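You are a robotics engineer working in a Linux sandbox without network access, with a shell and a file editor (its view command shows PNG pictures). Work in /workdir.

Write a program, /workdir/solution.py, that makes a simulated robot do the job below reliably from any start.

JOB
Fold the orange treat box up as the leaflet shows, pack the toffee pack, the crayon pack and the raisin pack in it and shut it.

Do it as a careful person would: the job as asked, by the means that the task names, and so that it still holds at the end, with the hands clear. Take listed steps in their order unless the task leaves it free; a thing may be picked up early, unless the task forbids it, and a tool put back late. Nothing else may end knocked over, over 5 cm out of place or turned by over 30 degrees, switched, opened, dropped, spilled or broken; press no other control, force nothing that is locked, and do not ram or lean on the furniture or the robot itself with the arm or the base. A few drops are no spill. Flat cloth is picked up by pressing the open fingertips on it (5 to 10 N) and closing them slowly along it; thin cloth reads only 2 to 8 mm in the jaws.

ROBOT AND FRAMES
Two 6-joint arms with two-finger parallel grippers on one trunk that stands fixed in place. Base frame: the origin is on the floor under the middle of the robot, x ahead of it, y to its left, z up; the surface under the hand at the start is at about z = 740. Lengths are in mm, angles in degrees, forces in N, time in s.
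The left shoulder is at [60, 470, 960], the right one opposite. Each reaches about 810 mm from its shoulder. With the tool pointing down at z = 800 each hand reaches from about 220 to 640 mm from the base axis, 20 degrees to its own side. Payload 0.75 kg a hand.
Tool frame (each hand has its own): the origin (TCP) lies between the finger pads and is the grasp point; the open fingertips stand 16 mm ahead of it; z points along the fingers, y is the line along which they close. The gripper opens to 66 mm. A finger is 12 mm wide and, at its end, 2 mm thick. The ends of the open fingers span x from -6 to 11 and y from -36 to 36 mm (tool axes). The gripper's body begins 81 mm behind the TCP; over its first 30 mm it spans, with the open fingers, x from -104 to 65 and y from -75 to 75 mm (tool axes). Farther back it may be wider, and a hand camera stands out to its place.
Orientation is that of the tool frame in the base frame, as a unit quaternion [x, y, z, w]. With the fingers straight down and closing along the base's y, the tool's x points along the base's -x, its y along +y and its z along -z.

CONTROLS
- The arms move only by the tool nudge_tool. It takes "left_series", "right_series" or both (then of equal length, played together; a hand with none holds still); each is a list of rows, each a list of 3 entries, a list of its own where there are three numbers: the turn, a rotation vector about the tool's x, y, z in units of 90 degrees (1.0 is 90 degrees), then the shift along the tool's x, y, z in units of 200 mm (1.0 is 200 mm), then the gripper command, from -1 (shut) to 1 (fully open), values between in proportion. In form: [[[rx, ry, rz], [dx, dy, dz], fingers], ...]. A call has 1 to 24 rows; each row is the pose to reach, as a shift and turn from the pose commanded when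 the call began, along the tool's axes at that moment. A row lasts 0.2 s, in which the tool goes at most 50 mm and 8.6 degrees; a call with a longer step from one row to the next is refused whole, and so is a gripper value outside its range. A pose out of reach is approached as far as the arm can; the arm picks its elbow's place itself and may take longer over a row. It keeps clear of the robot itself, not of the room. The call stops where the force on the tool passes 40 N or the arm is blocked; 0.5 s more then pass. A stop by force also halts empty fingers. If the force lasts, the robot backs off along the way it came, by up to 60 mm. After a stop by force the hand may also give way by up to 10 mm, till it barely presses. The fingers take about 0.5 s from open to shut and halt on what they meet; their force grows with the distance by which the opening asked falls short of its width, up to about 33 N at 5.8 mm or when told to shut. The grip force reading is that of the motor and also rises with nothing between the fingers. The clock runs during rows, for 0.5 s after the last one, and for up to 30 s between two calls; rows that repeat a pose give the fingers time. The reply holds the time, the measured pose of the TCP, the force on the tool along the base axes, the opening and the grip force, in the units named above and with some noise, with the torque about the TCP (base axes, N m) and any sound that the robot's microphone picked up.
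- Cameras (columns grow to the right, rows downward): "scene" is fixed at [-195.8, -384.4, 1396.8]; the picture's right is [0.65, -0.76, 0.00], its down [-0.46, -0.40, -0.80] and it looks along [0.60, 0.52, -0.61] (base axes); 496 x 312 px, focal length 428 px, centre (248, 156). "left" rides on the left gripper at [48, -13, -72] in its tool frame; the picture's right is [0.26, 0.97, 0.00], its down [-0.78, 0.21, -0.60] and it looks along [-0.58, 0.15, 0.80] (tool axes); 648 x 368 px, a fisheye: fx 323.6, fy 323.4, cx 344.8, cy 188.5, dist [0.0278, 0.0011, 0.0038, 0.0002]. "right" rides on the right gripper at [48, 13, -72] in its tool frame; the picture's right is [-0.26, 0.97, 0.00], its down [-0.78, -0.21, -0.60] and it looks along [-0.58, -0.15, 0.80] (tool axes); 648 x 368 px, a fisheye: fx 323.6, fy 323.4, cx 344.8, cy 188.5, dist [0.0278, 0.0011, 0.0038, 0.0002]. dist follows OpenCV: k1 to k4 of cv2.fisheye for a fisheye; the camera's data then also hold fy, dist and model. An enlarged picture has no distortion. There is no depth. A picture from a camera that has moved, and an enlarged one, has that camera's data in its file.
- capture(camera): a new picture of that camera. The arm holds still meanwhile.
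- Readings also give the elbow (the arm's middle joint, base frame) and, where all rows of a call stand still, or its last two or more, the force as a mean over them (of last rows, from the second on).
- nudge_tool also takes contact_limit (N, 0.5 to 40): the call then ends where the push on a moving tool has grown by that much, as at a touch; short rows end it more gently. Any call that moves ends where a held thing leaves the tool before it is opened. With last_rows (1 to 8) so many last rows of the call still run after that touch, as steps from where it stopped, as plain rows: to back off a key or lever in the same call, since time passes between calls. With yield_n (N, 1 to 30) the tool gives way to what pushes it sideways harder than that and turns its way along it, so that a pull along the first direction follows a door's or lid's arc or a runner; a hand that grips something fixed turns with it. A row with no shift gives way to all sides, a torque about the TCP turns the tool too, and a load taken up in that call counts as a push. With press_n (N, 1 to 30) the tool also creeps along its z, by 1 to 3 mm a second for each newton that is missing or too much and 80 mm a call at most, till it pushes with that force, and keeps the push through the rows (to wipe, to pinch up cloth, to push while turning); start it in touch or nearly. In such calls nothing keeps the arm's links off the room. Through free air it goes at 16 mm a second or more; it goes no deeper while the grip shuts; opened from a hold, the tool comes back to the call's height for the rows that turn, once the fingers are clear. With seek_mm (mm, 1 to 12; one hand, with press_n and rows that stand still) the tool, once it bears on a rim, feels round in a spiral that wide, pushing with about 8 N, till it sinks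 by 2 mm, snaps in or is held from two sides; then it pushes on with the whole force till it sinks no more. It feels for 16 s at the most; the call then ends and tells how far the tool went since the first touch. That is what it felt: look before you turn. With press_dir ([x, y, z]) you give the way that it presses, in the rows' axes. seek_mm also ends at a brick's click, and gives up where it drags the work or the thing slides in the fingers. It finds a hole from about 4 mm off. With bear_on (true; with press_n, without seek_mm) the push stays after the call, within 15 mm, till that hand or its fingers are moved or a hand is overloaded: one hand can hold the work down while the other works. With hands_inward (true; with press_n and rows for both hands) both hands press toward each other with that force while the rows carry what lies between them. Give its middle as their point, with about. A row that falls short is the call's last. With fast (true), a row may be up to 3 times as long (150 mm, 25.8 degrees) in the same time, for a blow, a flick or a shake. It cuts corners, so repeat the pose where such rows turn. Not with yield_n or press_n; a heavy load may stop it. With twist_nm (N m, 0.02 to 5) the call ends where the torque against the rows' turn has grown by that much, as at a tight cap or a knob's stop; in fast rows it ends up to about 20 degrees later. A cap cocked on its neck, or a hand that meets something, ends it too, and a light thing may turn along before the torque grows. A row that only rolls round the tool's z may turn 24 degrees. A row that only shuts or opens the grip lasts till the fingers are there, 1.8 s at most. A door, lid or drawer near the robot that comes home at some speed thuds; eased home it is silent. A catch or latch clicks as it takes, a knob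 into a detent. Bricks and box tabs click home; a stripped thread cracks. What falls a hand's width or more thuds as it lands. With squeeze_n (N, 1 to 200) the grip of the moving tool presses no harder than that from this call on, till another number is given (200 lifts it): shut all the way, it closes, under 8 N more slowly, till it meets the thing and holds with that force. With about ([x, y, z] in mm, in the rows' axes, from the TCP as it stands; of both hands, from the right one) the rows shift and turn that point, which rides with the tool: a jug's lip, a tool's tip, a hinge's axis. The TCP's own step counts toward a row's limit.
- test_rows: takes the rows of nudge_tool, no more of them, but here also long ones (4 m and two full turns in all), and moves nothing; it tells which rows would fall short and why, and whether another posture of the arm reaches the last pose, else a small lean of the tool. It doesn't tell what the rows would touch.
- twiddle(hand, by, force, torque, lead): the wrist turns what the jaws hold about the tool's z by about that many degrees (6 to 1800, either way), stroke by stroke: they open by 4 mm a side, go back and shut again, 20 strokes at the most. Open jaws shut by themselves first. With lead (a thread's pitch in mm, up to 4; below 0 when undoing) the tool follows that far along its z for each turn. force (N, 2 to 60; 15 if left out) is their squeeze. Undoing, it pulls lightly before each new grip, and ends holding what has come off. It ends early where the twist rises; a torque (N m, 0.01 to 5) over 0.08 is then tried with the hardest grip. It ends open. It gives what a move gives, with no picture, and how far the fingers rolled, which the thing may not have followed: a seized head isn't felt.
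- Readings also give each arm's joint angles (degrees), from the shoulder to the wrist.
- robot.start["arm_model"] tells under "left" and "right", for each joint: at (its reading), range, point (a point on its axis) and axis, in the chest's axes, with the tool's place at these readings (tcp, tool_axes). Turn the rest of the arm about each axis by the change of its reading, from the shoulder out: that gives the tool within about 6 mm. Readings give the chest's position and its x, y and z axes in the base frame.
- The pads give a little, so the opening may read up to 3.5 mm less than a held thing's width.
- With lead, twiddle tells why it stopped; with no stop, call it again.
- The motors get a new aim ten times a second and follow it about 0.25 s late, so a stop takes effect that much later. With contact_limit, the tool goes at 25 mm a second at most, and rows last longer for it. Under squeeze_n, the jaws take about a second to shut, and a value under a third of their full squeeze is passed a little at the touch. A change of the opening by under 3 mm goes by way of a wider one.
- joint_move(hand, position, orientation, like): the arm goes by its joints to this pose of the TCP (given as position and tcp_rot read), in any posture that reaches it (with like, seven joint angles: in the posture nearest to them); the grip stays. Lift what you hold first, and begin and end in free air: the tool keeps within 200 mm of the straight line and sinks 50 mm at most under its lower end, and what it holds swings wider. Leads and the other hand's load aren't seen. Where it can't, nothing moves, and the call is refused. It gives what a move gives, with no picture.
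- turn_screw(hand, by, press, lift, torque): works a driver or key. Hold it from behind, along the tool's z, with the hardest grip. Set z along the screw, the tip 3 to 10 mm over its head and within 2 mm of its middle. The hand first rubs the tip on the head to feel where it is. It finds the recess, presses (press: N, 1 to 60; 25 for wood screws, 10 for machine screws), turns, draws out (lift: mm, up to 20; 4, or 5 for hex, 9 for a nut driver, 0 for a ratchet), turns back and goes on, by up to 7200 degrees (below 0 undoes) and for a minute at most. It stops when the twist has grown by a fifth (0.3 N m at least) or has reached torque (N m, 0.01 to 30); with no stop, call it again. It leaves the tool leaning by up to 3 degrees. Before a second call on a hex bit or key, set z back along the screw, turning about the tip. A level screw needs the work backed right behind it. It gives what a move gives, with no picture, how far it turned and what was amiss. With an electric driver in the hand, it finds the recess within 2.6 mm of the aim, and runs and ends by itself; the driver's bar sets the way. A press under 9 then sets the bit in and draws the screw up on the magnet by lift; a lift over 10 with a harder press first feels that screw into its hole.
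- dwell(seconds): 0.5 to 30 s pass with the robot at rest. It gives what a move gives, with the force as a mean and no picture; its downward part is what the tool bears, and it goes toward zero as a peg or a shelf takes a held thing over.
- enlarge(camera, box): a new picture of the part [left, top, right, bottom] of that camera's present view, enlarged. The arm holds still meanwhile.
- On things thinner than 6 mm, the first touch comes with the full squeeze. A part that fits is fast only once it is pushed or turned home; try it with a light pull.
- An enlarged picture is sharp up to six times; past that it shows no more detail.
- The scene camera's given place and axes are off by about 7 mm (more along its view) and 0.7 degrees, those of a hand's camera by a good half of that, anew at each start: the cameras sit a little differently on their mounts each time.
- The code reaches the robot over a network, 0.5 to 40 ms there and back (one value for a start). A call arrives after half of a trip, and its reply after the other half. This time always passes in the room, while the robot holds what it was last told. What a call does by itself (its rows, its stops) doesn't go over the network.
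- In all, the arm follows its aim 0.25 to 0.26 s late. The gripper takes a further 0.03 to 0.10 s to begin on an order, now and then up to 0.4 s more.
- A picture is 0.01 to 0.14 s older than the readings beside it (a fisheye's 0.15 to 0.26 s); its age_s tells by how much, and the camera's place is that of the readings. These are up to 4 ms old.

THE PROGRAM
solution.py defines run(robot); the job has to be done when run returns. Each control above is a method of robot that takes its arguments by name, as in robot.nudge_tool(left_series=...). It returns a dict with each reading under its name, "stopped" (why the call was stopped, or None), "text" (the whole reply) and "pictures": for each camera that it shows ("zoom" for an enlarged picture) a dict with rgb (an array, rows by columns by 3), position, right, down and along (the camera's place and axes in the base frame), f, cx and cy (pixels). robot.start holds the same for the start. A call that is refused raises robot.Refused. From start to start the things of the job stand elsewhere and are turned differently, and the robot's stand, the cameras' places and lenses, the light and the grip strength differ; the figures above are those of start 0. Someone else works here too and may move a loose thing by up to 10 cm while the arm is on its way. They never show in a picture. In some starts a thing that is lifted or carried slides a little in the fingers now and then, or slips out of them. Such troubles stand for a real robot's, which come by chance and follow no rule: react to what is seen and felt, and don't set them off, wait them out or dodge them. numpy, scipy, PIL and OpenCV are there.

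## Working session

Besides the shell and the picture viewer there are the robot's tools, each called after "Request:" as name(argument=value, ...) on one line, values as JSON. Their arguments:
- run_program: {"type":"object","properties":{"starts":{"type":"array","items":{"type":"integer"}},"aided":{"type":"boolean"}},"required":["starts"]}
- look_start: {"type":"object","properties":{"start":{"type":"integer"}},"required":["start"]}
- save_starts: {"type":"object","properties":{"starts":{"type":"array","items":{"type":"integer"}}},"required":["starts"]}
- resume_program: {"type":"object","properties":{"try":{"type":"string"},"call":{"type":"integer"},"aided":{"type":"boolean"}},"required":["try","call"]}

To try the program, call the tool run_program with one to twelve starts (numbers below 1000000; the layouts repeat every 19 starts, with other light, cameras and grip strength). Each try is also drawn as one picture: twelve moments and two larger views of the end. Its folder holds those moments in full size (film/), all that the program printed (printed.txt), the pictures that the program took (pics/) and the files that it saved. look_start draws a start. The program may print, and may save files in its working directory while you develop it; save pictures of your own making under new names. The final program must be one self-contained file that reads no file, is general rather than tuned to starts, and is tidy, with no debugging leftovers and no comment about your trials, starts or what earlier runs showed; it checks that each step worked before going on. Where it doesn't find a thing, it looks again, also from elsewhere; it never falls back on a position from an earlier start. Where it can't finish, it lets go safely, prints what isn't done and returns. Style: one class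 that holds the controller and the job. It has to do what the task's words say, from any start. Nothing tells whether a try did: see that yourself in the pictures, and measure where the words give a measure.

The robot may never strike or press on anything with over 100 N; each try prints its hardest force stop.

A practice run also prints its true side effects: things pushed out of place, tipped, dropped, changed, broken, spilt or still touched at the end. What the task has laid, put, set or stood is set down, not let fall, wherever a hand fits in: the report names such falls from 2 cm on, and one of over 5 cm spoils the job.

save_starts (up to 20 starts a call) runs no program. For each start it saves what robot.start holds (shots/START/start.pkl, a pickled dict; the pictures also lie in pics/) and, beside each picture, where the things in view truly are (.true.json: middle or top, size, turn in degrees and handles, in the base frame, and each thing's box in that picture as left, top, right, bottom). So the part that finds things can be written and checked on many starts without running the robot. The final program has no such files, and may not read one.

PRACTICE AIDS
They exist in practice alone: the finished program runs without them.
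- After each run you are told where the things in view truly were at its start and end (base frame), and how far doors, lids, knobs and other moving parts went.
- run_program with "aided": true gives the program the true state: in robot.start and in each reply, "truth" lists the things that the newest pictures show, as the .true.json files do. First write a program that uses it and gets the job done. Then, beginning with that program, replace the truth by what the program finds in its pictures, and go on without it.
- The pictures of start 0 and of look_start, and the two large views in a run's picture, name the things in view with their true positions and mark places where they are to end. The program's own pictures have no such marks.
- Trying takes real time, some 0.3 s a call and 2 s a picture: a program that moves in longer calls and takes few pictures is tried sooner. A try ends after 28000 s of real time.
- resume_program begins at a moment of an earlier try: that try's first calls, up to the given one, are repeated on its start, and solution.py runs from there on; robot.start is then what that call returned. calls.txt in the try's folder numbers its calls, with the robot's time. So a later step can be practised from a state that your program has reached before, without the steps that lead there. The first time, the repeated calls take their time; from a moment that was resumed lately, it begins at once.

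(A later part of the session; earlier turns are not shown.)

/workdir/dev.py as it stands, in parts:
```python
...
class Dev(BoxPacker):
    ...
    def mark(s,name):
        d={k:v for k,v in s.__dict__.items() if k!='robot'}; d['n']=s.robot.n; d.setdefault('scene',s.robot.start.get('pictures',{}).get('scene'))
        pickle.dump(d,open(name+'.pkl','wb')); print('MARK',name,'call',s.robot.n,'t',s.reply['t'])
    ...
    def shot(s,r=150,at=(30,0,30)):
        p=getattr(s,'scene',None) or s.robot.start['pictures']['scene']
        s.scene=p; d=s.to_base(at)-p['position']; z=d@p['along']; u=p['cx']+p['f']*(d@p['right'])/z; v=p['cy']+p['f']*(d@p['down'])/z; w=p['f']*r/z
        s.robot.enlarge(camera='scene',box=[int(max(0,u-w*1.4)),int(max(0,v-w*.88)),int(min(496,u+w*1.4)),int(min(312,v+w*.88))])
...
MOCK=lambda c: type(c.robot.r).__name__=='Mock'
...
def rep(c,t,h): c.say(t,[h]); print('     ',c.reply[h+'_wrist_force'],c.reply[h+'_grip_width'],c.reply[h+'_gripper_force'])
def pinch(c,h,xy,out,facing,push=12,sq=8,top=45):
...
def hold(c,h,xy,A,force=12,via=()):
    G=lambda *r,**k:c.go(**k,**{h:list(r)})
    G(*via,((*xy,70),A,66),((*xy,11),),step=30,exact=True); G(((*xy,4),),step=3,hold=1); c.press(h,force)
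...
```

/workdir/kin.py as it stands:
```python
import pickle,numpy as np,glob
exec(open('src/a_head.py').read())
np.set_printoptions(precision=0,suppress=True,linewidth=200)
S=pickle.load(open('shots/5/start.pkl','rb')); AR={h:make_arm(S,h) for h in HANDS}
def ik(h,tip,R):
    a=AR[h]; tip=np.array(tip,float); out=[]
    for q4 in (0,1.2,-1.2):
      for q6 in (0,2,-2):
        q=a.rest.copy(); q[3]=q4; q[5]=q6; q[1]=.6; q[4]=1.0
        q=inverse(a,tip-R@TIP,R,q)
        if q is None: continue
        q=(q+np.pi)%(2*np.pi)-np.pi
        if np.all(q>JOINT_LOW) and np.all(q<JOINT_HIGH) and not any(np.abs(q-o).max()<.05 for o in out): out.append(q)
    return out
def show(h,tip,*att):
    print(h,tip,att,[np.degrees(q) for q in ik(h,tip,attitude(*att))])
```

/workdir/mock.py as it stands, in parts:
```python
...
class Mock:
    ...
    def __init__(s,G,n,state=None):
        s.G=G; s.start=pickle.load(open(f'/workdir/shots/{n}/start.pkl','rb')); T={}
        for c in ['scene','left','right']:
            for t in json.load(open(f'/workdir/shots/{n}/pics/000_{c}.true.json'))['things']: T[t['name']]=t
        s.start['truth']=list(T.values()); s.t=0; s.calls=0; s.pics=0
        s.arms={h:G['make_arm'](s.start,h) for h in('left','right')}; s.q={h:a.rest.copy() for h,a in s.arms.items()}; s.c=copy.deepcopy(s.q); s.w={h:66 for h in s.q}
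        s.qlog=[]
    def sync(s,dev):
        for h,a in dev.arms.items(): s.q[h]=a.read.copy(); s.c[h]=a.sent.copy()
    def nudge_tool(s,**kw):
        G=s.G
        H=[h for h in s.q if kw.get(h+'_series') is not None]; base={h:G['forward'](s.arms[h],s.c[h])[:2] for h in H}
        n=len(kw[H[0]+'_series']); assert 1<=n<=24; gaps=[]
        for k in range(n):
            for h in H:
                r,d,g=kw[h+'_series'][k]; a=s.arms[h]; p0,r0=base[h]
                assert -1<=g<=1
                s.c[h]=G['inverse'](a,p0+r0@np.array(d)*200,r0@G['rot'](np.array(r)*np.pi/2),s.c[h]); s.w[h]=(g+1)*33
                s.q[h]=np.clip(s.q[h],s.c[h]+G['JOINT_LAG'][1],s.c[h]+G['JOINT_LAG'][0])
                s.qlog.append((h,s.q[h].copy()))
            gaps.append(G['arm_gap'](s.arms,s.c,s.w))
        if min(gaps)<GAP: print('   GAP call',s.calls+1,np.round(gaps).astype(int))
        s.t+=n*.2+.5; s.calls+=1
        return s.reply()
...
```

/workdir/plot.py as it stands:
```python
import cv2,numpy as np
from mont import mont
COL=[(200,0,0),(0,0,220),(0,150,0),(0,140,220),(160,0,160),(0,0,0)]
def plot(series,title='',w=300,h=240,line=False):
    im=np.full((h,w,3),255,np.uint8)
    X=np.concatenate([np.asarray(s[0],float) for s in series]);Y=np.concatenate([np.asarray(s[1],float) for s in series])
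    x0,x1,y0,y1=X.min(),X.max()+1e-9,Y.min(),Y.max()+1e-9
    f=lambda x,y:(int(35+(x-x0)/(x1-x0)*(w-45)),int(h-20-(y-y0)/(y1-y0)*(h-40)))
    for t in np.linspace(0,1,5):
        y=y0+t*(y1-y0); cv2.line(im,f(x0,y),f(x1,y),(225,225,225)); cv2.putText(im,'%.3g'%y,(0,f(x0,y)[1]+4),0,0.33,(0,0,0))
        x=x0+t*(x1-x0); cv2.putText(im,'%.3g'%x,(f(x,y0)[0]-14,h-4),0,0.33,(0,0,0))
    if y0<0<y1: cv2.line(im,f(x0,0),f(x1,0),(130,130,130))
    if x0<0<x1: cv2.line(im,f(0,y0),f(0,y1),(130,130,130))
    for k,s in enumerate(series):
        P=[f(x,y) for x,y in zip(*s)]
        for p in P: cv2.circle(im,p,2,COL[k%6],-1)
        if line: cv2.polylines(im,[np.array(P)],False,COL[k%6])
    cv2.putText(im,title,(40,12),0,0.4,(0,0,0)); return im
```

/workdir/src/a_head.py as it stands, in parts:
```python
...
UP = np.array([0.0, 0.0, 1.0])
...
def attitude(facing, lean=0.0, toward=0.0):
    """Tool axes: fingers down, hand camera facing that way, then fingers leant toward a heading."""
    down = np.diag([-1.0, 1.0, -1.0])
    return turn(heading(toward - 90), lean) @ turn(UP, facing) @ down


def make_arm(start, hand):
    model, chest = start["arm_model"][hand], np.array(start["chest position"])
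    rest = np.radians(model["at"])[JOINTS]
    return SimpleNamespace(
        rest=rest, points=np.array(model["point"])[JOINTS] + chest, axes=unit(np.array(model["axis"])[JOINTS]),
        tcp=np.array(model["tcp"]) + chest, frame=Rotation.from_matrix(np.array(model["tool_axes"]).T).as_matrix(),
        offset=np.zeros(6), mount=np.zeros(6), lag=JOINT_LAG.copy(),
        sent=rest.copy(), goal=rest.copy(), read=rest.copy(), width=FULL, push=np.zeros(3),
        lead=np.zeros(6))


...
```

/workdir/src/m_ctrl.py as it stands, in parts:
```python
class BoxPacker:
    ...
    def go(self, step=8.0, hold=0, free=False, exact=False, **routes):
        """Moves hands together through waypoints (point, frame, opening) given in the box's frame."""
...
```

View /workdir/start0/pics/000_scene.png

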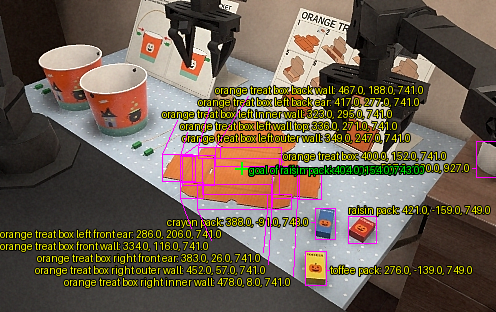

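```bash
cd /workdir; ls runs/025_start5 runs/025_start5/film runs/025_start5/pics; cat runs/025_start5/printed.txt; cat vis0.py; cat t.py; cat shots/5/pics/000_left.true.json | head -c 5000
```

```text
runs/025_start5:
b.pkl
calls.txt
f.pkl
film
film.png
pics
printed.txt
solution.py

runs/025_start5/film:
00_25s.png
01_31s.png
02_31s.png
03_36s.png
04_43s.png
05_43s.png
06_48s.png
07_48s.png
08_53s.png
09_59s.png
10_59s.png
11_61s.png

runs/025_start5/pics:
054_left.json
054_left.png
25 closed L[-65.   89.2   2.5] e[-0.   1.2  0.8] box[ 6. -0.  2.] -0 t0 
      [-3.3, 2.8, 2.3] 57.9 0.1
27 squeeze L[-64.5  89.2   2.4] e[-0.5  1.2  0.2] box[ 6. -0.  2.] -0 t0 
      [-2.8, 2.4, 19.1] 57.3 7.7
28 tilted L[-52.4  90.4  16.4] e[ 5.5  2.4 -5.3] box[ 5. -0.  2.] -1 t0 lfe=1 lw=11
      [-7.9, -3.5, 23.1] 40.3 0.0
30 away L[-64.1  86.3  74.5] e[ 2.8 -1.7  1.7] box[ 9. -0.  2.] -0 t0 lfe=1
      [3.6, -3.4, -0.2] 65.6 0.1
MARK f call 30 t 43.9
36 closed L[65.2 89.9  3.4] e[ 0.7 -0.1  1.7] box[-1. -2.  2.] -0 t0 lfe=1 lw=11
      [2.7, -2.3, -1.3] 58.6 0.1
38 squeeze L[64.  91.1  2.5] e[0.6 1.1 0.2] box[-2. -1.  2.] -0 t0 lfe=1 lw=11
      [5.4, -2.9, 11.0] 58.6 7.9
39 tilted L[51.5 93.5 15.7] e[-6.4  3.5 -6.3] box[ 1. -1.  2.] 1 t0 lfe=1 lbe=1 lw=11
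      [2.9, 1.0, 17.1] 38.1 0.0
41 away L[66.5 89.6 74.8] e[ 0.1 -0.4  2. ] box[-1. -1.  2.] 1 t0 lfe=1 lbe=1 lw=11
      [-0.1, 0.8, -2.5] 65.9 0.0
MARK b call 41 t 60.7
import numpy as np,cv2
from lib import *
from kin0 import rot
from scipy import ndimage as ndi
HALF=[(-89.5,0),(-91,5.5),(-95,9.3),(-100,10.7),(-100,81.7),(-98.5,81.7),(-96.5,104),(-81,128.3),(-57.5,128.3),(-54,124.5),(-54,81),(-51.5,81),(-51.5,84),(-52.7,90),(-52.7,134),(-48.7,134),(-45.8,187.5),(-9.7,187.5),(-8,190.5),
(8,190.5),(9.7,187.5),(45.8,187.5),(48.7,134),(52.7,134),(52.7,90),(51.5,84),(51.5,81),(54,81),(54,124.5),(57.5,128.3),(81,128.3),(96.5,104),(98.5,81.7),(101,81.7),(101,73),(102.5,73),(104,79),(109,86),(118,95),(130,104),(145,112.6),(179,112.6),(194,73.5),(201,73.5),(201,68.2),(221,68.2),(229,67.5),(236,63),(241,56),(242.7,46),(242.7,0)]
OUT=np.array(HALF+[(x,-y) for x,y in HALF[-2:0:-1]],float)
def samples(step=4):
    P=[];N=[]
    for a,b in zip(OUT,np.roll(OUT,-1,0)):
        L=np.linalg.norm(b-a); 
        if L<6: continue
        n=max(1,int(L/step)); d=(b-a)/L
        for t in (np.arange(n)+.5)/n:
            p=a+(b-a)*t
            if 50<abs(p[0])<56 and 78<abs(p[1])<124: continue
            if 98<p[0]<108 and abs(p[1])<92: continue
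            P.append(p);N.append([-d[1],d[0]])
    return np.array(P),np.array(N)
def orange(rgb):
    f=rgb.astype(np.float32); return (f[...,0]-f[...,2])
def campose(pic,x):
    q=dict(pic); R=rot(x[3:]/100)
    q['position']=pic['position']+x[:3]
    for k in('right','down','along'): q[k]=R@pic[k]
    return q
def fit(pic,c,th,ranges=(30,20,12,8,5,3,3,3),x=None,z=742,dbg=None):
    P,N=samples(); t=np.radians(th); R=np.array([[np.cos(t),-np.sin(t)],[np.sin(t),np.cos(t)]])
    W=np.c_[P@R.T+c[:2],np.full(len(P),z)]; WN=np.c_[N@R.T,np.zeros(len(P))]; WT=np.cross(WN,[0,0,1])
    O=cv2.GaussianBlur(orange(pic['rgb']),(0,0),0.7); V=pic['rgb'].max(2).astype(np.float32); h,w=O.shape
    x=np.zeros(6) if x is None else x.copy()
    for rg in ranges:
        q=campose(pic,x); u=project(q,W); tt=project(q,W+WT)-u; n=np.c_[-tt[:,1],tt[:,0]]; n/=np.linalg.norm(n,axis=1)[:,None]
        n*=np.sign(((project(q,W+WN)-u)*n).sum(1))[:,None]
        s=np.arange(-rg-3,rg+3.1,0.5); S=u[:,None]+n[:,None]*s[None,:,None]-0.5
        o=ndi.map_coordinates(O,[S[...,1],S[...,0]],order=1,cval=np.nan); v=ndi.map_coordinates(V,[S[...,1],S[...,0]],order=1,cval=np.nan)
        g=(o[:,4:-8]-o[:,8:-4]); good=(o[:,:-12]>50)&(o[:,12:]<30)&(v[:,12:]>90)
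        g=np.nan_to_num(np.where(good,g,0)); k=g.argmax(1); i=np.arange(len(k)); ok=(g[i,k]>20)&(k>0)&(k<g.shape[1]-1)
        k=k.clip(1,g.shape[1]-2); a,b,cc=g[i,k-1],g[i,k],g[i,k+1]
        d=s[6:-6][k]+0.5*np.clip(0.5*(a-cc)/(a-2*b+cc-1e-6),-.5,.5)
        tgt=(u+n*d[:,None])[ok]; nn=n[ok]
        f=lambda x:((project(campose(pic,x),W[ok])-tgt)*nn).sum(1)
        for it in range(6):
            r=f(x); Jm=np.array([(f(x+np.eye(6)[j]*.01)-r)/.01 for j in range(6)]).T
            wt=1/(1+(r/(rg/5))**2); H=Jm.T@(Jm*wt[:,None])+np.eye(6)*0.002*rg
            x=x-np.linalg.solve(H,Jm.T@(wt*r)+0.002*rg*x)
    r=f(x)
    return x,int((abs(r)<1).sum()),len(r),np.median(abs(r)),np.sqrt(np.diag(np.linalg.inv(H)))*0.4
from vis0 import *
from kin0 import *
from plot import *
import pickle
from scipy.optimize import least_squares
np.set_printoptions(precision=2,suppress=True,linewidth=200)
D=pickle.load(open('runs/006_start5/data.pkl','rb')); O=dict(pickle.load(open('pnp6.pkl','rb')))
ims=[]
for h in ['left','right']:
    K=Kin(D['start'],h); S=[]
    Q=[np.radians(l['r'][h+'_joint angles'])[J] for l in D['log']]
    for k,pic in D['pics']:
        l=D['log'][k]
        if l['h']!=h or O[k][1]<100: continue
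        r=l['r'];p=np.array(r[h+'_position']);R=Rot.from_quat(r[h+'_tcp_rot']).as_matrix()
        q=K.ik(p,R,Q[k]); C=np.c_[pic['right'],pic['down'],pic['along']]
        t=campose(pic,O[k][0]); Ct=np.c_[t['right'],t['down'],t['along']]
        S.append(dict(q=q,dq=Q[k]-Q[k-1],cp=R.T@(pic['position']-p),cR=R.T@C,tp=t['position'],tR=Ct,k=k))
    def model(x,s,mode):
        dq=x[:6].copy()
        p,R,Jm,P,A=K.fk(s['q'],True)
        com=p+R@[x[30],x[31],-110]
        tau=np.cross(com-P,[0,0,-1.]);tau=(tau*A).sum(1)
        if mode&1: dq=dq+x[12:18]*np.tanh(np.degrees(s['dq'])/0.5)
        if mode&2: dq=dq+x[18:24]*tau/300
        if mode&4: dq=dq+x[24:30]*np.tanh(tau/2)
        p,R=K.fk(s['q']+np.radians(dq))
        return p+R@(s['cp']+x[6:9]),R@rot(np.radians(x[9:12]))@s['cR'],tau
    def res(x,mode):
        o=[]
        for s in S:
            p,R,_=model(x,s,mode); a=Rot.from_matrix(s['tR']@R.T).as_rotvec(); o.append(np.r_[s['tp']-p+np.cross(a,[0,0,-100]),np.degrees(a)*3])
        return np.r_[np.ravel(o),x*np.r_[[.1]*6,[.1]*3,[1]*3,[.2]*18,.01,.01]]
    for mode in [0,1,2,3,7]:
        x0=np.zeros(32);x0[30]=-10
        f=least_squares(res,x0,args=(mode,),loss='soft_l1'); e=f.fun[:-32].reshape(-1,6)
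        print(h,mode,'rms',e.std(0),'\n   off',f.x[:6],'cam',f.x[6:12],'dir',f.x[12:18],'\n   compl',f.x[18:24],'gsign',f.x[24:])
        if mode==0:
            E=[];T=[]
            for s in S:
                x=f.x;R=s['tR']@(rot(np.radians(x[9:12]))@s['cR']).T; p=s['tp']-R@(s['cp']+x[6:9])
                E.append(np.degrees(K.ik(p,R,s['q'])-s['q'])); T.append(model(x,s,0)[2])
            E=np.array(E);T=np.array(T);DQ=np.degrees([s['dq'] for s in S])
            ims+=[plot([(np.arcsinh(DQ[:,j]),E[:,j])],h+' dq'+str(j),h=180) for j in range(6)]+[plot([(T[:,j],E[:,j])],h+' tau'+str(j),h=180) for j in range(6)]
mont(ims,6,'v/a.png')
{"time_s": 0.0, "things": [{"name": "orange treat box", "centre": [399.0, 89.0, 741.0], "size": [166.0, 103.0, 3.0], "yaw": -88.0, "tilt": 0, "foot_top_z": [740.0, 743.0], "box": [236, -17, 438, 132]}, {"name": "toffee pack", "centre": [337.0, -168.0, 749.0], "size": [36.0, 62.0, 18.0], "yaw": -99.0, "tilt": 0, "foot_top_z": [740.0, 758.0], "box": [71, -94, 144, 0]}, {"name": "orange treat box inside", "top": [403.0, 89.0, 743.0], "size": [122.0, 76.0], "yaw": -88.0}, {"name": "crayon pack", "centre": [540.0, -110.0, 748.0], "size": [30.0, 70.0, 17.0], "yaw": -93.0, "tilt": 0, "foot_top_z": [740.0, 757.0], "box": [119, 104, 151, 147]}, {"name": "raisin pack", "centre": [519.0, -186.0, 749.0], "size": [34.0, 50.0, 18.0], "yaw": -90.0, "tilt": 0, "foot_top_z": [740.0, 758.0], "box": [67, 81, 107, 137]}, {"name": "orange treat box back wall", "centre": [475.0, 91.0, 741.0], "moves": "turns", "axis": [0.04, -1.0, 0.0], "pivot": [451.0, 91.0, 741.0], "now": -0.0, "shut_open": [90.0, 0.0], "box": [235, 87, 396, 172]}, {"name": "orange treat box front wall", "centre": [323.0, 86.0, 741.0], "moves": "turns", "axis": [-0.04, 1.0, 0.0], "pivot": [348.0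, 87.0, 741.0], "now": 0.0, "shut_open": [90.0, 0.0], "box": [254, -65, 452, 31]}, {"name": "orange treat box left outer wall", "centre": [395.0, 197.0, 741.0], "moves": "turns", "axis": [1.0, 0.04, 0.0], "pivot": [396.0, 172.0, 741.0], "now": -0.0, "shut_open": [90.0, 0.0], "box": [395, 28, 488, 145]}, {"name": "orange treat box left back ear", "centre": [470.0, 193.0, 741.0], "handles": [[465.0, 211.0, 741.0]], "moves": "turns", "axis": [1.0, 0.04, 0.0], "pivot": [473.0, 171.0, 741.0], "now": 0.0, "shut_open": [90.0, 0.0], "box": [380, 131, 436, 173]}, {"name": "orange treat box left front ear", "centre": [321.0, 188.0, 741.0], "handles": [[324.0, 205.0, 741.0]], "moves": "turns", "axis": [1.0, 0.04, 0.0], "pivot": [319.0, 166.0, 741.0], "now": -0.0, "shut_open": [90.0, 0.0], "box": [426, -20, 489, 43]}, {"name": "orange treat box left wall top", "centre": [394.0, 224.0, 741.0], "moves": "turns", "axis": [1.0, 0.04, 0.0], "pivot": [394.0, 221.0, 741.0], "now": -0.0, "shut_open": [90.0, 0.0], "box": [439, 47, 491, 143]}, {"name": "orange treat box right outer wall", "centre": [403.0, -19.0, 741.0], "moves": "turns", "axis": [-1.0, -0.04, 0.0], "pivot": [402.0, 5.0, 741.0], "now": -0.0, "shut_open": [90.0, 0.0], "box": [191, -30, 258, 92]}, {"name": "orange treat box left inner wall", "centre": [393.0, 251.0, 741.0], "handles": [[393.0, 268.0, 741.0]], "moves": "turns", "axis": [1.0, 0.04, 0.0], "pivot": [394.0, 228.0, 741.0], "now": 0.0, "shut_open": [90.0, 0.0], "box": [444, 50, 529, 154]}, {"name": "orange treat box right back ear", "centre": [477.0, -11.0, 741.0], "handles": [[474.0, -28.0, 741.0]], "moves": "turns", "axis": [-1.0, -0.04, 0.0], "pivot": [479.0, 12.0, 741.0], "now": 0.0, "shut_open": [90.0, 0.0], "box": [194, 81, 241, 123]}, {"name": "orange treat box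 right front ear", "centre": [328.0, -16.0, 741.0], "handles": [[333.0, -33.0, 741.0]], "moves": "turns", "axis": [-1.0, -0.04, 0.0], "pivot": [325.0, 6.0, 741.0], "now": -0.0, "shut_open": [90.0, 0.0], "box": [211, -68, 271, -12]}, {"name": "orange treat box lid", "centre": [549.0, 94.0, 741.0], "moves": "turns", "axis": [0.04, -1.0, 0.0], "pivot": [499.0, 92.0, 741.0], "now": -0.0, "shut_open": [90.0, 0.0], "box": [234, 136, 373, 239]}]}
```

```bash
cd /workdir; ls v; ls runs/00[234]_start18/pics; cat mont.py; cat geo.py | head -40
```

```text
a.png
b.png
runs/002_start18/pics:
000_left.json
000_left.png
000_right.json
000_right.png
000_scene.json
000_scene.png
001_zoom.json
001_zoom.png
002_zoom.json
002_zoom.png
003_zoom.json
003_zoom.png
004_zoom.json
004_zoom.png
005_zoom.json
005_zoom.png
006_zoom.json
006_zoom.png

runs/003_start18/pics:
000_left.json
000_left.png
000_right.json
000_right.png
000_scene.json
000_scene.png
001_zoom.json
001_zoom.png
002_zoom.json
002_zoom.png
003_zoom.json
003_zoom.png
004_zoom.json
004_zoom.png
005_zoom.json
005_zoom.png
006_zoom.json
006_zoom.png
007_zoom.json
007_zoom.png
008_zoom.json
008_zoom.png
009_zoom.json
009_zoom.png
010_zoom.json
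010_zoom.png
011_zoom.json
011_zoom.png
012_zoom.json
012_zoom.png
013_zoom.json
013_zoom.png
014_zoom.json
014_zoom.png
015_zoom.json
015_zoom.png
016_zoom.json
016_zoom.png
017_zoom.json
017_zoom.png
018_zoom.json
018_zoom.png

runs/004_start18/pics:
000_left.json
000_left.png
000_right.json
000_right.png
000_scene.json
000_scene.png
002_left.json
002_left.png
005_left.json
005_left.png
006_zoom.json
006_zoom.png
008_left.json
008_left.png
009_zoom.json
009_zoom.png
012_left.json
012_left.png
013_zoom.json
013_zoom.png
014_zoom.json
014_zoom.png
016_left.json
016_left.png
017_zoom.json
017_zoom.png
018_zoom.json
018_zoom.png
import sys, cv2, numpy as np, pickle
def mont(ims, cols, out):
    h=max(i.shape[0] for i in ims); w=max(i.shape[1] for i in ims)
    rows=(len(ims)+cols-1)//cols
    M=np.zeros((rows*h,cols*w,3),np.uint8)
    for k,i in enumerate(ims):
        M[k//cols*h:k//cols*h+i.shape[0],k%cols*w:k%cols*w+i.shape[1]]=i
    cv2.imwrite(out,M)
if __name__=='__main__':
    out=sys.argv[1]; cols=int(sys.argv[2]); sc=float(sys.argv[3])
    ims=[]
    for p in sys.argv[4:]:
        i=cv2.imread(p); i=cv2.resize(i,None,fx=sc,fy=sc,interpolation=cv2.INTER_AREA if sc<1 else cv2.INTER_CUBIC)
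        cv2.putText(i,p[-24:],(3,12),0,0.4,(0,255,0),1)
        ims.append(i)
    mont(ims,cols,out)
import json,pickle,numpy as np,collections
A=collections.defaultdict(lambda: collections.defaultdict(list))
for s in range(19):
    T={}
    for c in ['scene','left','right']:
        for t in json.load(open(f'shots/{s}/pics/000_{c}.true.json'))['things']: T[t['name']]=t
    b=T['orange treat box']; c=np.array(b['centre'])
    # refine yaw
    th=np.radians(b['yaw']+90)
    R=np.array([[np.cos(th),np.sin(th),0],[-np.sin(th),np.cos(th),0],[0,0,1]])
    for n,t in T.items():
        if n.startswith('orange'):
            for k in ['centre','pivot','top']:
                if k in t: A[n][k].append(R@(np.array(t[k])-c))
            if 'handles' in t: A[n]['h'].append(R@(np.array(t['handles'][0])-c))
            if 'axis' in t: A[n]['axis'].append(R@np.array(t['axis'])); A[n]['so'].append(t['shut_open'])
        elif 'pack' not in n: print(s,n,t['centre'],t.get('size'))
np.set_printoptions(precision=1,suppress=True)
for n in sorted(A):
    print(n,len(A[n]['centre']),{k:np.mean(v,0).round(2).tolist() for k,v in A[n].items() if len(v)})
```

View /workdir/runs/025_start5/film.png

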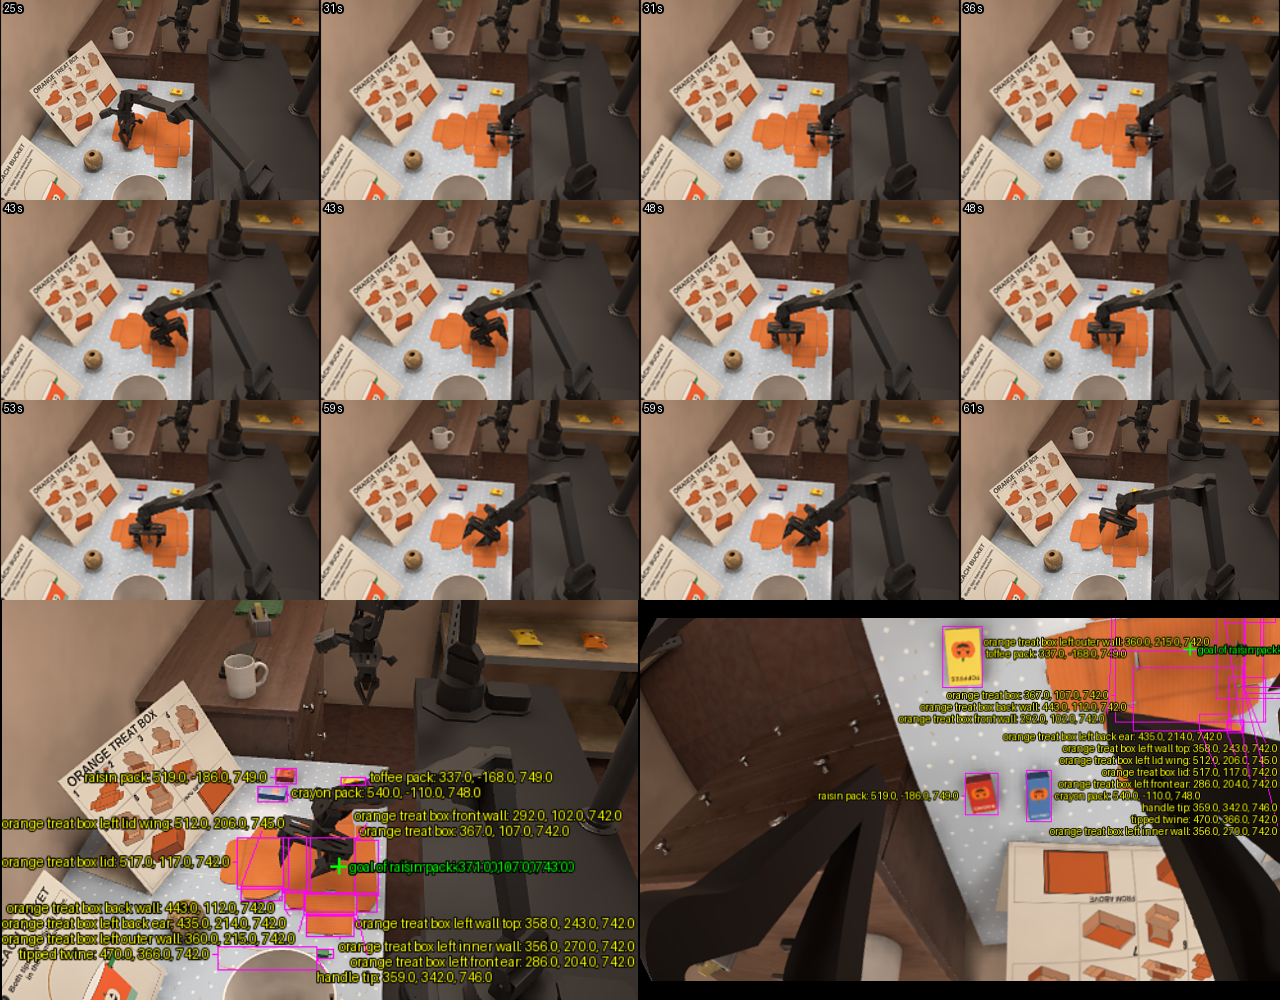

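```bash
cd /workdir; rm -f v/a.png; python3 mont.py v/a.png 3 0.6 runs/004_start18/pics/0{06,09,13,14,17,18}_zoom.png; python3 -c "
import cv2; print(cv2.imread('v/a.png').shape)"
```

```text
(374, 894, 3)
```

View /workdir/v/a.png

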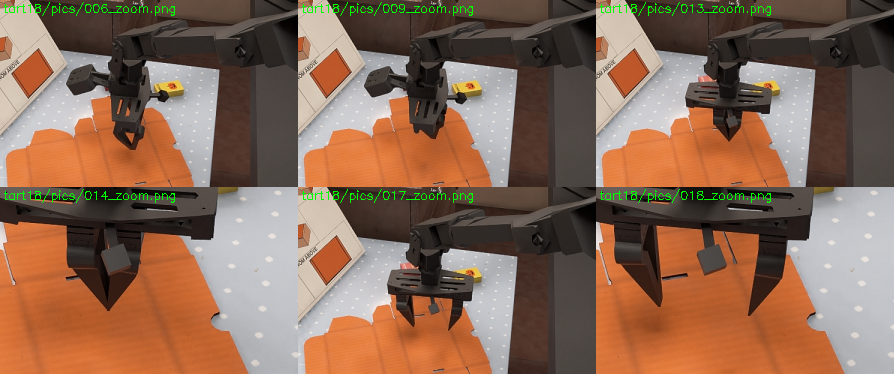

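```bash
cd /workdir; rm -f v/a.png; python3 mont.py v/a.png 3 0.8 runs/003_start18/pics/00{1,2,3,4,5,6,7,8,9}_zoom.png
```

```text
(no output)
```

View /workdir/v/a.png

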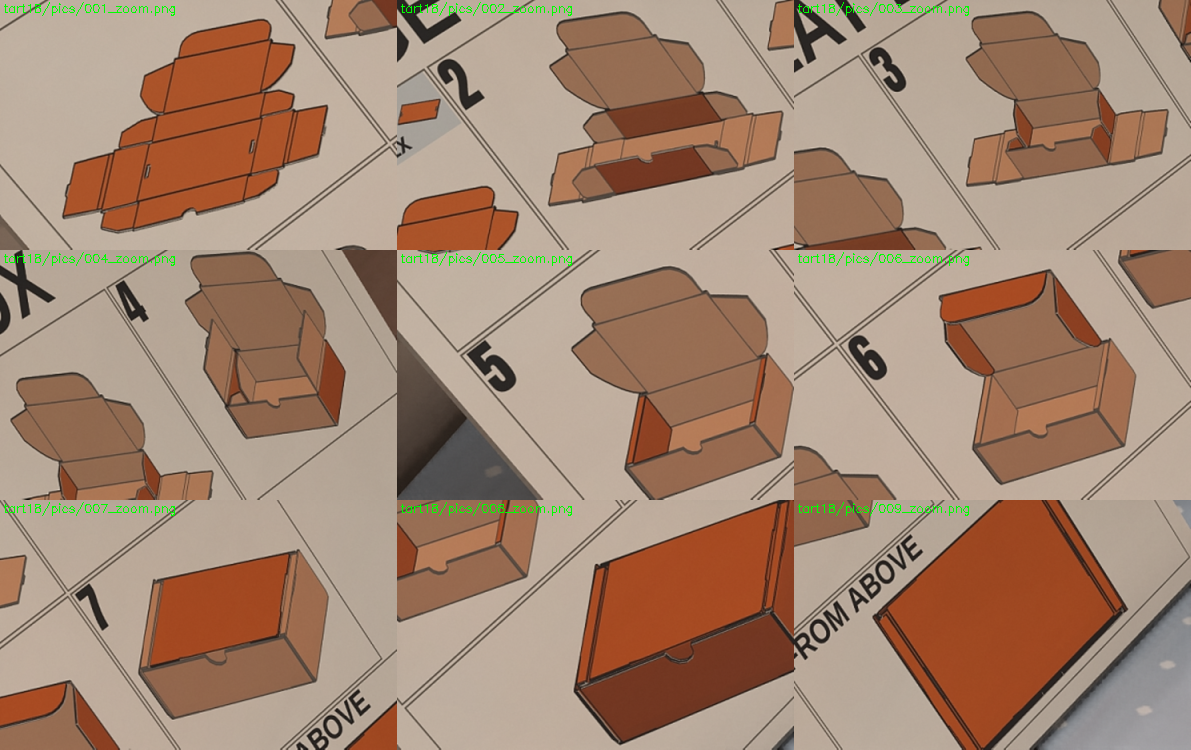

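```bash
cd /workdir; cat runs/024_start5/solution.py | sed -n '/^def run/,$p'; cat runs/024_start5/printed.txt; cat runs/023_start5/solution.py | sed -n '/^def run/,$p'; cat runs/023_start5/printed.txt; python3 - <<'E'
from kin import *
a=AR['right']; print(a.points, a.tcp, np.linalg.norm(a.points[4]-a.tcp))
E
```

```text
def run(robot):
    c=Dev(robot,state='/workdir/runs/023_start5/wing.pkl'); h='left'
    tb=(lambda:None) if MOCK(c) else c.true_box
    pinch(c,h,(-70,68),90,0,12,8,38); tb()
    A=attitude(0,48,-90); c.go(step=30,left=[((-82,145,50),A,30)])
    hold(c,'right',(5,-20),attitude(70,35,70)); tb()
    A=attitude(0,48,-90); E=(-82,80,1.5); P=np.array([-51.5,0,1.5])
    c.go(step=20,exact=True,left=[((-82,145,30),A,30),(arc(E,90,58,33),)])
    g=arc(E,90,30,42); c.go(step=5,left=[(g,)])
    c.options=dict(squeeze_n=200); c.go(step=5,hold=3,left=[(g,A,0)]); rep(c,'grip',h)
    c.go(step=8,hold=1,left=[(P+turn((0,1,0),a)@(g-P),turn((0,1,0),a*.5)@A) for a in range(10,71,10)]); rep(c,'up',h)
    p,R=c.pose(h); p=c.to_box(p); R=c.axes.T@R
    c.go(step=6,hold=1,left=[(p,None,40)]); c.go(step=15,left=[(p-R[:,2]*50,)]); rep(c,'off',h)
    unhold(c,'right'); B=attitude(45,40,45); P=(-51.5,-28,1.5)
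    c.go(step=30,right=[((-120,-40,60),B,0)]); tb()
    hold(c,'left',(92,5),attitude(0),15,via=[((20,100,110),)]); tb(); c.mark('swap'); h='right'
    c.go(step=15,exact=True,right=[((-108,-28,8),)])
    for lo,hi in ((20,60),(68,95),(103,115),(123,140),(148,160),(168,174)):
        c.go(step=6,hold=1,right=wallpath(P,180,lo,hi)); rep(c,'to %d'%hi,h)
        if hi==115: unhold(c,'left'); c.go(step=30,left=[((90,110,90),)])
    c.robot.capture(camera=h)
    c.go(step=12,hold=1,right=[(arc(P,180,39,a,3),) for a in range(160,59,-20)]); rep(c,'back',h); c.mark('front'); c.robot.capture(camera=h)
27 squeeze L[-69.1  99.4   2.6] e[0.9 3.  0.3] box[1. 1. 2.] -0 t0 lw=11
      [-0.9, 5.7, 16.3] 56.3 9.3
28 tilted L[-68.3  87.6  20.7] e[ 1.7 -1.7 -0.9] box[ 4. -1.  2.] 1 t0 lfe=47 lw=11
      [-1.2, 13.4, 26.7] 52.5 7.8
30 away L[-70.2  97.3  74.4] e[-0.2 -1.1  1.6] box[ 5. -4.  2.] 2 t0 lfe=19
      [2.4, -4.2, -0.1] 65.9 0.1
43 grip L[-83.6 101.4  26. ] e[-1.6 -0.9  4.5] box[ 2. -5.  1.] 1 t0 lfe=40 lo=1
      [-8.4, 11.4, 9.5] 1.9 32.5
44 up L[-55.8 101.5  39.1] e[-12.8  -0.8   2.1] box[ 4. -7.  1.] -1 t0 F=35 lfe=42 lo=1
      [-13.9, 4.0, 12.3] 1.9 32.7
46 off L[-35.  137.5  64.8] e[-0.3 -0.7 -0.9] box[ 4. -7.  1.] -1 t0 F=10 lfe=20 lo=1
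      [-0.8, 0.1, -1.8] 39.7 0.0
MARK swap call 54 t 79.5
   ! 55 right hand out of reach, approached as far as the arm can: row 1 (row 1: the arm would meet the robot's body; short by 10.0 mm and 0.0 degrees)
Traceback (most recent call last):
  File "solution.py", line 391, in run
    c.go(step=15,exact=True,right=[((-108,-28,8),)])
    ~~~~^^^^^^^^^^^^^^^^^^^^^^^^^^^^^^^^^^^^^^^^^^^^
  File "solution.py", line 284, in go
    self.follow(paths, hold=max(hold, int(exact)), free=free or exact)
    ~~~~~~~~~~~^^^^^^^^^^^^^^^^^^^^^^^^^^^^^^^^^^^^^^^^^^^^^^^^^^^^^^^
  File "solution.py", line 225, in follow
    self.send(tracks)
    ~~~~~~~~~^^^^^^^^
  File "solution.py", line 206, in send
    raise GiveUp("a move was cut short: %s" % (self.reply["stopped"] or "out of reach"))
<run_path>.GiveUp: a move was cut short: out of reach
def run(robot):
    c=Dev(robot); c.cal5(); c.true_box(); h='left'
    tb=(lambda:None) if MOCK(c) else c.true_box
    drag(c,h,(345,130),0); c.mark('canon')
    pinch(c,h,(160,53),90,0,15,10,24); tb(); c.mark('wing')
    pinch(c,h,(-39,30),180,-90,18,12,38); tb()
    c.mark('pinched')
5 pressed L[ 0.5 20.1  4. ] e[0.5 0.1 1. ] box[0. 0. 1.] 0 t0 
      [-1.0, -0.5, 15.0] 65.6 0.0
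6 dragged L[ 2.8 19.8  4.3] e[ 2.3 -0.2  1.3] box[ 14. -10.   1.] 2 t0 
      [3.9, -4.5, 5.0] 65.9 0.1
7 up L[ 2.5 17.7 55.3] e[ 2.  -2.3  2.3] box[ 13. -10.   1.] 2 t0 
      [-0.3, 0.2, -2.1] 65.9 0.1
MARK canon call 8 t 11.0
16 squeeze L[160.8  84.6   2.6] e[0.8 3.1 0.4] box[0. 1. 2.] 0 t0 
      [-2.5, 4.2, 17.9] 57.6 9.3
17 tilted L[160.7  75.9  14. ] e[ 0.7 -2.8 -1.9] box[ 2. -9.  2.] 2 t0 lw=33
      [-4.8, 12.9, 22.8] 54.7 9.7
19 away L[159.   84.8  66.9] e[-1.  -0.1 -1.3] box[  1. -12.   2.] 1 t0 lw=11
      [6.0, -4.2, -0.5] 65.9 0.1
MARK wing call 19 t 26.5
26 squeeze L[-69.2  30.6   2.6] e[-1.7  0.6  0.4] box[ 2. -0.  1.] -0 t0 
      [-2.5, 0.7, 20.2] 59.8 9.4
27 tilted L[-49.5  34.8  13.8] e[10.8  4.8 -7.8] box[5. 2. 1.] -1 t0 F=1 lo=1
      [-8.4, -4.5, 23.8] 33.3 0.0
29 away L[-68.6  27.2  74.5] e[ 0.8 -2.8  1.7] box[ 7. -0.  1.] -0 t0 F=1 lo=1
      [2.4, -3.3, -1.0] 65.9 0.0
MARK pinched call 29 t 42.0
[[  60. -470.  912.]
 [  60. -470.  960.]
 [ 136. -377. 1242.]
 [ 261. -221. 1240.]
 [ 324. -144. 1240.]
 [ 324. -145. 1135.]] [ 323. -146. 1040.] 199.71304414083727
```

```bash
cd /workdir; cat >> dev.py <<'E'
def fork(e,sg,phi,L=48,s0=25,u0=29,back=12):
    """tip point and frame for holding the ear of wall e on side sg."""
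    p=np.radians(phi); Lr=np.radians(L); b=np.arctan(np.cos(p)/np.tan(Lr))
    h=np.array([e*np.cos(p),0,np.sin(p)]); n=np.array([-e*np.sin(p),0,np.cos(p)]); Y=np.array([0,sg,0.])
    u=Y*np.cos(b)+n*np.sin(b); m=-Y*np.sin(b)+n*np.cos(b); d=-Y*np.sin(Lr)-UP*np.cos(Lr)
    x=np.cross(m,d); 
    if x@h>0: x,m=-x,-m
    return np.array([e*51.5,sg*80,1.5])+s0*h+u0*u+d*back, np.c_[x,m,d]
E
cat > ex/e9.py <<'E'
def run(robot):
    c=Dev(robot,state='/workdir/runs/023_start5/canon.pkl'); h='left'
    tb=(lambda:None) if MOCK(c) else c.true_box
    pinch(c,h,(70,-68),-90,0,12,8,38); tb()
    hold(c,'left',(0,150),attitude(90,20,-90),15,via=[((20,60,110),)]); tb(); c.mark('held'); h='right'
    p,A=fork(1,-1,0)
    c.go(step=30,right=[((76,-150,120),A,24),((76,-140,50),)])
    c.go(step=20,exact=True,right=[((p[0],-130,15),)]); rep(c,'pre',h)
    c.go(step=6,hold=1,right=[(p+[0,-6,3],),(p,)]); rep(c,'in',h)
    c.options=dict(squeeze_n=200); c.go(step=5,hold=2,right=[(p,A,1)]); rep(c,'grip',h); c.mark('grip')
    for lo,hi in ((10,30),(40,60),(70,90),(100,120),(130,150),(160,170),(175,180)):
        c.go(step=14,hold=1,right=[fork(1,-1,a) for a in np.arange(lo,hi+1,5)]); rep(c,'to %d'%hi,h)
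        if hi in (90,170): c.shot()
    c.go(step=14,hold=1,right=[fork(1,-1,a) for a in range(170,89,-10)]); rep(c,'back',h)
    p,A=fork(1,-1,90); c.go(step=10,hold=1,right=[(p,A,40)]); c.go(step=15,right=[(p-A[:,2]*70,)]); rep(c,'off',h); c.mark('back')
    c.shot()
E
./b ex/e9.py; python3 mock.py 5
```

```text
Traceback (most recent call last):
  File "/workdir/mock.py", line 43, in <module>
    G['run'](m)
    ~~~~~~~~^^^
  File "/workdir/solution.py", line 398, in run
    pinch(c,h,(70,-68),-90,0,12,8,38); tb()
    ~~~~~^^^^^^^^^^^^^^^^^^^^^^^^^^^^
  File "/workdir/solution.py", line 348, in pinch
    G(pin(a(60),out,facing,-2.6,66),pin(a(10),out,facing,-2.6,66),step=30,exact=True)
    ~^^^^^^^^^^^^^^^^^^^^^^^^^^^^^^^^^^^^^^^^^^^^^^^^^^^^^^^^^^^^^^^^^^^^^^^^^^^^^^^^
  File "/workdir/solution.py", line 347, in <lambda>
    a=lambda z:(xy[0],xy[1],z); G=lambda *r,**k:c.go(**k,**{h:list(r)})
                                                ~~~~^^^^^^^^^^^^^^^^^^^
  File "/workdir/solution.py", line 283, in go
    paths[hand] = self.plan(hand, poses, step)
                  ~~~~~~~~~^^^^^^^^^^^^^^^^^^^
  File "/workdir/solution.py", line 246, in plan
    raise GiveUp("the %s hand cannot reach %s" % (hand, np.round(to_tip)))
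<run_path>.GiveUp: the left hand cannot reach [431.  22. 749.]
```

```bash
cd /workdir; python3 - <<'E'
from kin import *
for x in (400,410,420,430):
    show('left',(x,22,749),0,-2.6,-90)
E
sed -i 's/pinch(c,h,(70,-68),-90,0,12,8,38); tb()/drag(c,h,(340,140),0,force=15); pinch(c,h,(68,-68),-90,0,12,8,38); tb()/' ex/e9.py; ./b ex/e9.py; python3 mock.py 5
```

```text
left (400, 22, 749) (0, -2.6, -90) [array([53., 59., 49., -2., 73., 54.])]
left (410, 22, 749) (0, -2.6, -90) [array([52., 61., 46., -2., 75., 53.])]
left (420, 22, 749) (0, -2.6, -90) [array([52., 63., 42., -2., 77., 52.])]
left (430, 22, 749) (0, -2.6, -90) [array([51., 66., 37., -2., 80., 51.])]
11 pressed L[-0.1 20.   2.8] e[-0.1 -0.  -0.2] box[ 40. -32.   1.] 0 t0 
      [0, 0, 0] 66.0 0
12 dragged L[ 0.  19.9  3.1] e[ 0.1 -0.1  0.1] box[ 59. -51.   1.] 2 t0 
      [0, 0, 0] 66.0 0
13 up L[-0.5 20.3 52.7] e[-0.4  0.3 -0.3] box[ 59. -51.   1.] 2 t0 
      [0, 0, 0] 66.0 0
18 squeeze L[ 68.1 -96.5   2.3] e[0.1 0.  0.1] box[ 59. -51.   1.] 2 t0 
      [0, 0, 0] 40.0 0
19 tilted L[ 67.9 -88.9  21.5] e[-0.1  0.4 -0.2] box[ 59. -51.   1.] 2 t0 
      [0, 0, 0] 36.0 0
21 away L[ 67.9 -97.9  72.4] e[-0.1  0.5 -0.4] box[ 59. -51.   1.] 2 t0 
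      [0, 0, 0] 66.0 0
MARK held call 24 t 24.4
26 pre R[  76.5 -130.    15. ] e[-0. -0. -0.] box[ 59. -51.   1.] 2 t0 
      [0, 0, 0] 24.0 0
27 in R[ 76.5 -92.6  12.9] e[-0. -0. -0.] box[ 59. -51.   1.] 2 t0 
      [0, 0, 0] 24.0 0
28 grip R[ 76.5 -92.6  12.9] e[-0. -0. -0.] box[ 59. -51.   1.] 2 t0 
      [0, 0, 0] 0.9999999999999991 0
MARK grip call 28 t 31.6
29 to 30 R[ 64.2 -94.   21.4] e[-0. -0.  0.] box[ 59. -51.   1.] 2 t0 
      [0, 0, 0] 0.9999999999999991 0
30 to 60 R[ 53.7 -97.5  21.1] e[ 0. -0. -0.] box[ 59. -51.   1.] 2 t0 
      [0, 0, 0] 0.9999999999999991 0
31 to 90 R[  51.6 -100.3   18.2] e[ 0.1 -0.2 -0.3] box[ 59. -51.   1.] 2 t0 
      [0, 0, 0] 0.9999999999999991 0
33 to 120 R[ 49.3 -97.5  21.1] e[ 0. -0. -0.] box[ 59. -51.   1.] 2 t0 
      [0, 0, 0] 0.9999999999999991 0Traceback (most recent call last):
  File "/workdir/mock.py", line 43, in <module>
    G['run'](m)
    ~~~~~~~~^^^
  File "/workdir/solution.py", line 406, in run
    c.go(step=14,hold=1,right=[fork(1,-1,a) for a in np.arange(lo,hi+1,5)]); rep(c,'to %d'%hi,h)
    ~~~~^^^^^^^^^^^^^^^^^^^^^^^^^^^^^^^^^^^^^^^^^^^^^^^^^^^^^^^^^^^^^^^^^^^
  File "/workdir/solution.py", line 283, in go
    paths[hand] = self.plan(hand, poses, step)
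                  ~~~~~~~~~^^^^^^^^^^^^^^^^^^^
  File "/workdir/solution.py", line 246, in plan
    raise GiveUp("the %s hand cannot reach %s" % (hand, np.round(to_tip)))
<run_path>.GiveUp: the right hand cannot reach [379.  46. 761.]
```

```bash
cd /workdir; python3 - <<'E'
from kin import *
print(S['arm_model']['right']['range'],S['arm_model']['left']['range'])
src=open('dev.py').read(); exec(src[src.index('def fork'):])
for h,sg in (('right',-1),('left',1)):
  for e in (1,-1):
    for phi in (0,45,90,135,170):
        p,A=fork(e,sg,phi); print(h,e,phi,[np.degrees(q) for q in ik(h,p+[345,135,740],A)])
E
```

```text
[[-175.0, 175.0], [-104.0, 70.0], [0.0, 0.0], [2.0, 178.0], [-175.0, 175.0], [-105.0, 126.0], [-175.0, 175.0]] [[-175.0, 175.0], [-104.0, 70.0], [0.0, 0.0], [2.0, 178.0], [-175.0, 175.0], [-105.0, 126.0], [-175.0, 175.0]]
right 1 0 [array([ 44.,  54.,  76.,  71.,  34., -12.])]
right 1 45 [array([ 45.,  50.,  82.,  74.,  33., -51.])]
right 1 90 [array([  46.,   49.,   84.,   77.,   32., -108.])]
right 1 135 [array([  47.,   48.,   86.,   78.,   31., -162.])]
right 1 170 [array([ 49.,  48.,  88.,  83.,  30., 165.])]
right -1 0 [array([ 60.,  41., 106., 114.,  24., 133.])]
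right -1 45 [array([ 57.,  40., 104., -74., -24.,  -4.])]
right -1 90 [array([  56.,   41.,  103.,  104.,   25., -130.])]
right -1 135 [array([ 55.,  41., 101., 100.,  25., -73.]), array([ 55.,  41., 101., -80., -25., 107.])]
right -1 170 [array([ 54.,  44.,  98.,  97.,  26., -41.])]
left 1 0 [array([ 13.,  38., 114.,  76.,  48., -51.])]
left 1 45 [array([ 13.,  34., 119.,  78.,  48., -90.]), array([  13.,   34.,  119., -102.,  -48.,   90.])]
left 1 90 [array([  13.,   34.,  121.,   79.,   47., -145.])]
left 1 135 [array([ 14.,  33., 123.,  81.,  47., 160.]), array([ 14.,  33., 123., -99., -47., -20.])]
left 1 170 [array([ 15.,  33., 126.,  85.,  46., 127.])]
left -1 0 [array([ 22.,  28., 147., 108.,  46.,  96.])]
left -1 45 [array([ 20.,  26., 144., 101.,  45., 140.])]
left -1 90 [array([  18.,   27.,  142.,   98.,   45., -166.])]
left -1 135 [array([  18.,   27.,  140.,   96.,   45., -109.])]
left -1 170 [array([ 18.,  29., 137.,  95.,  45., -79.]), array([ 18.,  29., 137., -85., -45., 101.])]
```

```bash
cd /workdir; python3 - <<'E'
s=open('dev.py').read()
s=s[:s.index('def fork')]+'''def fork(e,sg,phi,L=48,az=0,s0=25,u0=29,back=12,up=1):
    """tip point and frame for holding the ear of wall e on side sg."""
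    p=np.radians(phi); Lr=np.radians(L); a=np.radians(az)
    h=np.array([e*np.cos(p),0,np.sin(p)]); n=np.array([-e*np.sin(p),0,np.cos(p)]); Y=np.array([0,sg,0.])
    d=(-Y*np.cos(a)+np.array([np.sin(a),0,0]))*np.sin(Lr)-UP*np.cos(Lr); b=np.arctan((d@n)/(d@Y))
    u=Y*np.cos(b)+n*np.sin(b); m=-Y*np.sin(b)+n*np.cos(b)
    x=np.cross(m,d)
    if x@h*up>0: x,m=-x,-m
    return np.array([e*51.5,sg*80,1.5])+s0*h+u0*u+d*back, np.c_[x,m,d]
'''
open('dev.py','w').write(s)
m=open('mock.py').read()
m=m.replace("            gaps.append(","""            for h in H:
                p,r,J,_=G['forward'](s.arms[h],s.c[h]+s.off[h]); P=G['block_points'](G['HAND_BLOCKS'])@r.T+p
                low=min(low,P[:,2].min()-740); plat=min(plat,np.maximum(P[:,0]-160,P[:,2]-830).min())
                F=J[4]+np.linspace(0,1,8)[:,None]*(J[2]-J[4]); buck=min(buck,np.maximum(430-P[:,1],P[:,2]-885).min(),np.maximum(430-F[:,1],F[:,2]-885).min()-35)
            gaps.append(""").replace("gaps=[]","gaps=[]; low=plat=buck=999").replace("        s.t+=n*.2","        if min(low,plat,buck)<12: print('   ROOM call',s.calls+1,'table %.0f platform %.0f bucket %.0f'%(low,plat,buck))\n        s.t+=n*.2")
m=m.replace("s.qlog=[]","s.qlog=[]; s.off={h:np.zeros(6) for h in s.q}").replace("s.c[h]=a.sent.copy()","s.c[h]=a.sent.copy(); s.off[h]=a.offset").replace("G['arm_gap'](s.arms,s.c,s.w)","G['arm_gap'](s.arms,{h:s.c[h]+s.off[h] for h in s.c},s.w)")
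open('mock.py','w').write(m)
e=open('ex/e9.py').read()
e=e.replace("[fork(1,-1,a) for","[fk(a) for").replace("    p,A=fork(1,-1,0)","    fk=lambda a:fork(1,-1,a,47,np.interp(a,(90,170),(0,25)))\n    p,A=fork(1,-1,0)").replace(",(175,180))",",(174,174))")
open('ex/e9.py','w').write(e)
E
sed -i 's/JOINT_LOW = .*/JOINT_LOW = np.radians([-170, -100, 10, -172, -100, -173])/; s/JOINT_HIGH = .*/JOINT_HIGH = np.radians([170, 68, 174, 172, 122, 173])/' src/a_head.py
./b ex/e9.py; python3 mock.py 5 | grep -v '^  *\[\| e\['
```

```text
   ROOM call 14 table 69 platform 102 bucket -24
   ROOM call 15 table 64 platform 102 bucket -24
   ROOM call 16 table 57 platform 94 bucket -30
MARK held call 24 t 24.4
MARK grip call 28 t 31.6Traceback (most recent call last):
  File "/workdir/mock.py", line 48, in <module>
    G['run'](m)
    ~~~~~~~~^^^
  File "/workdir/solution.py", line 408, in run
    c.go(step=14,hold=1,right=[fk(a) for a in np.arange(lo,hi+1,5)]); rep(c,'to %d'%hi,h)
    ~~~~^^^^^^^^^^^^^^^^^^^^^^^^^^^^^^^^^^^^^^^^^^^^^^^^^^^^^^^^^^^^
  File "/workdir/solution.py", line 283, in go
    paths[hand] = self.plan(hand, poses, step)
                  ~~~~~~~~~^^^^^^^^^^^^^^^^^^^
  File "/workdir/solution.py", line 246, in plan
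    raise GiveUp("the %s hand cannot reach %s" % (hand, np.round(to_tip)))
<run_path>.GiveUp: the right hand cannot reach [384.  43. 760.]
```

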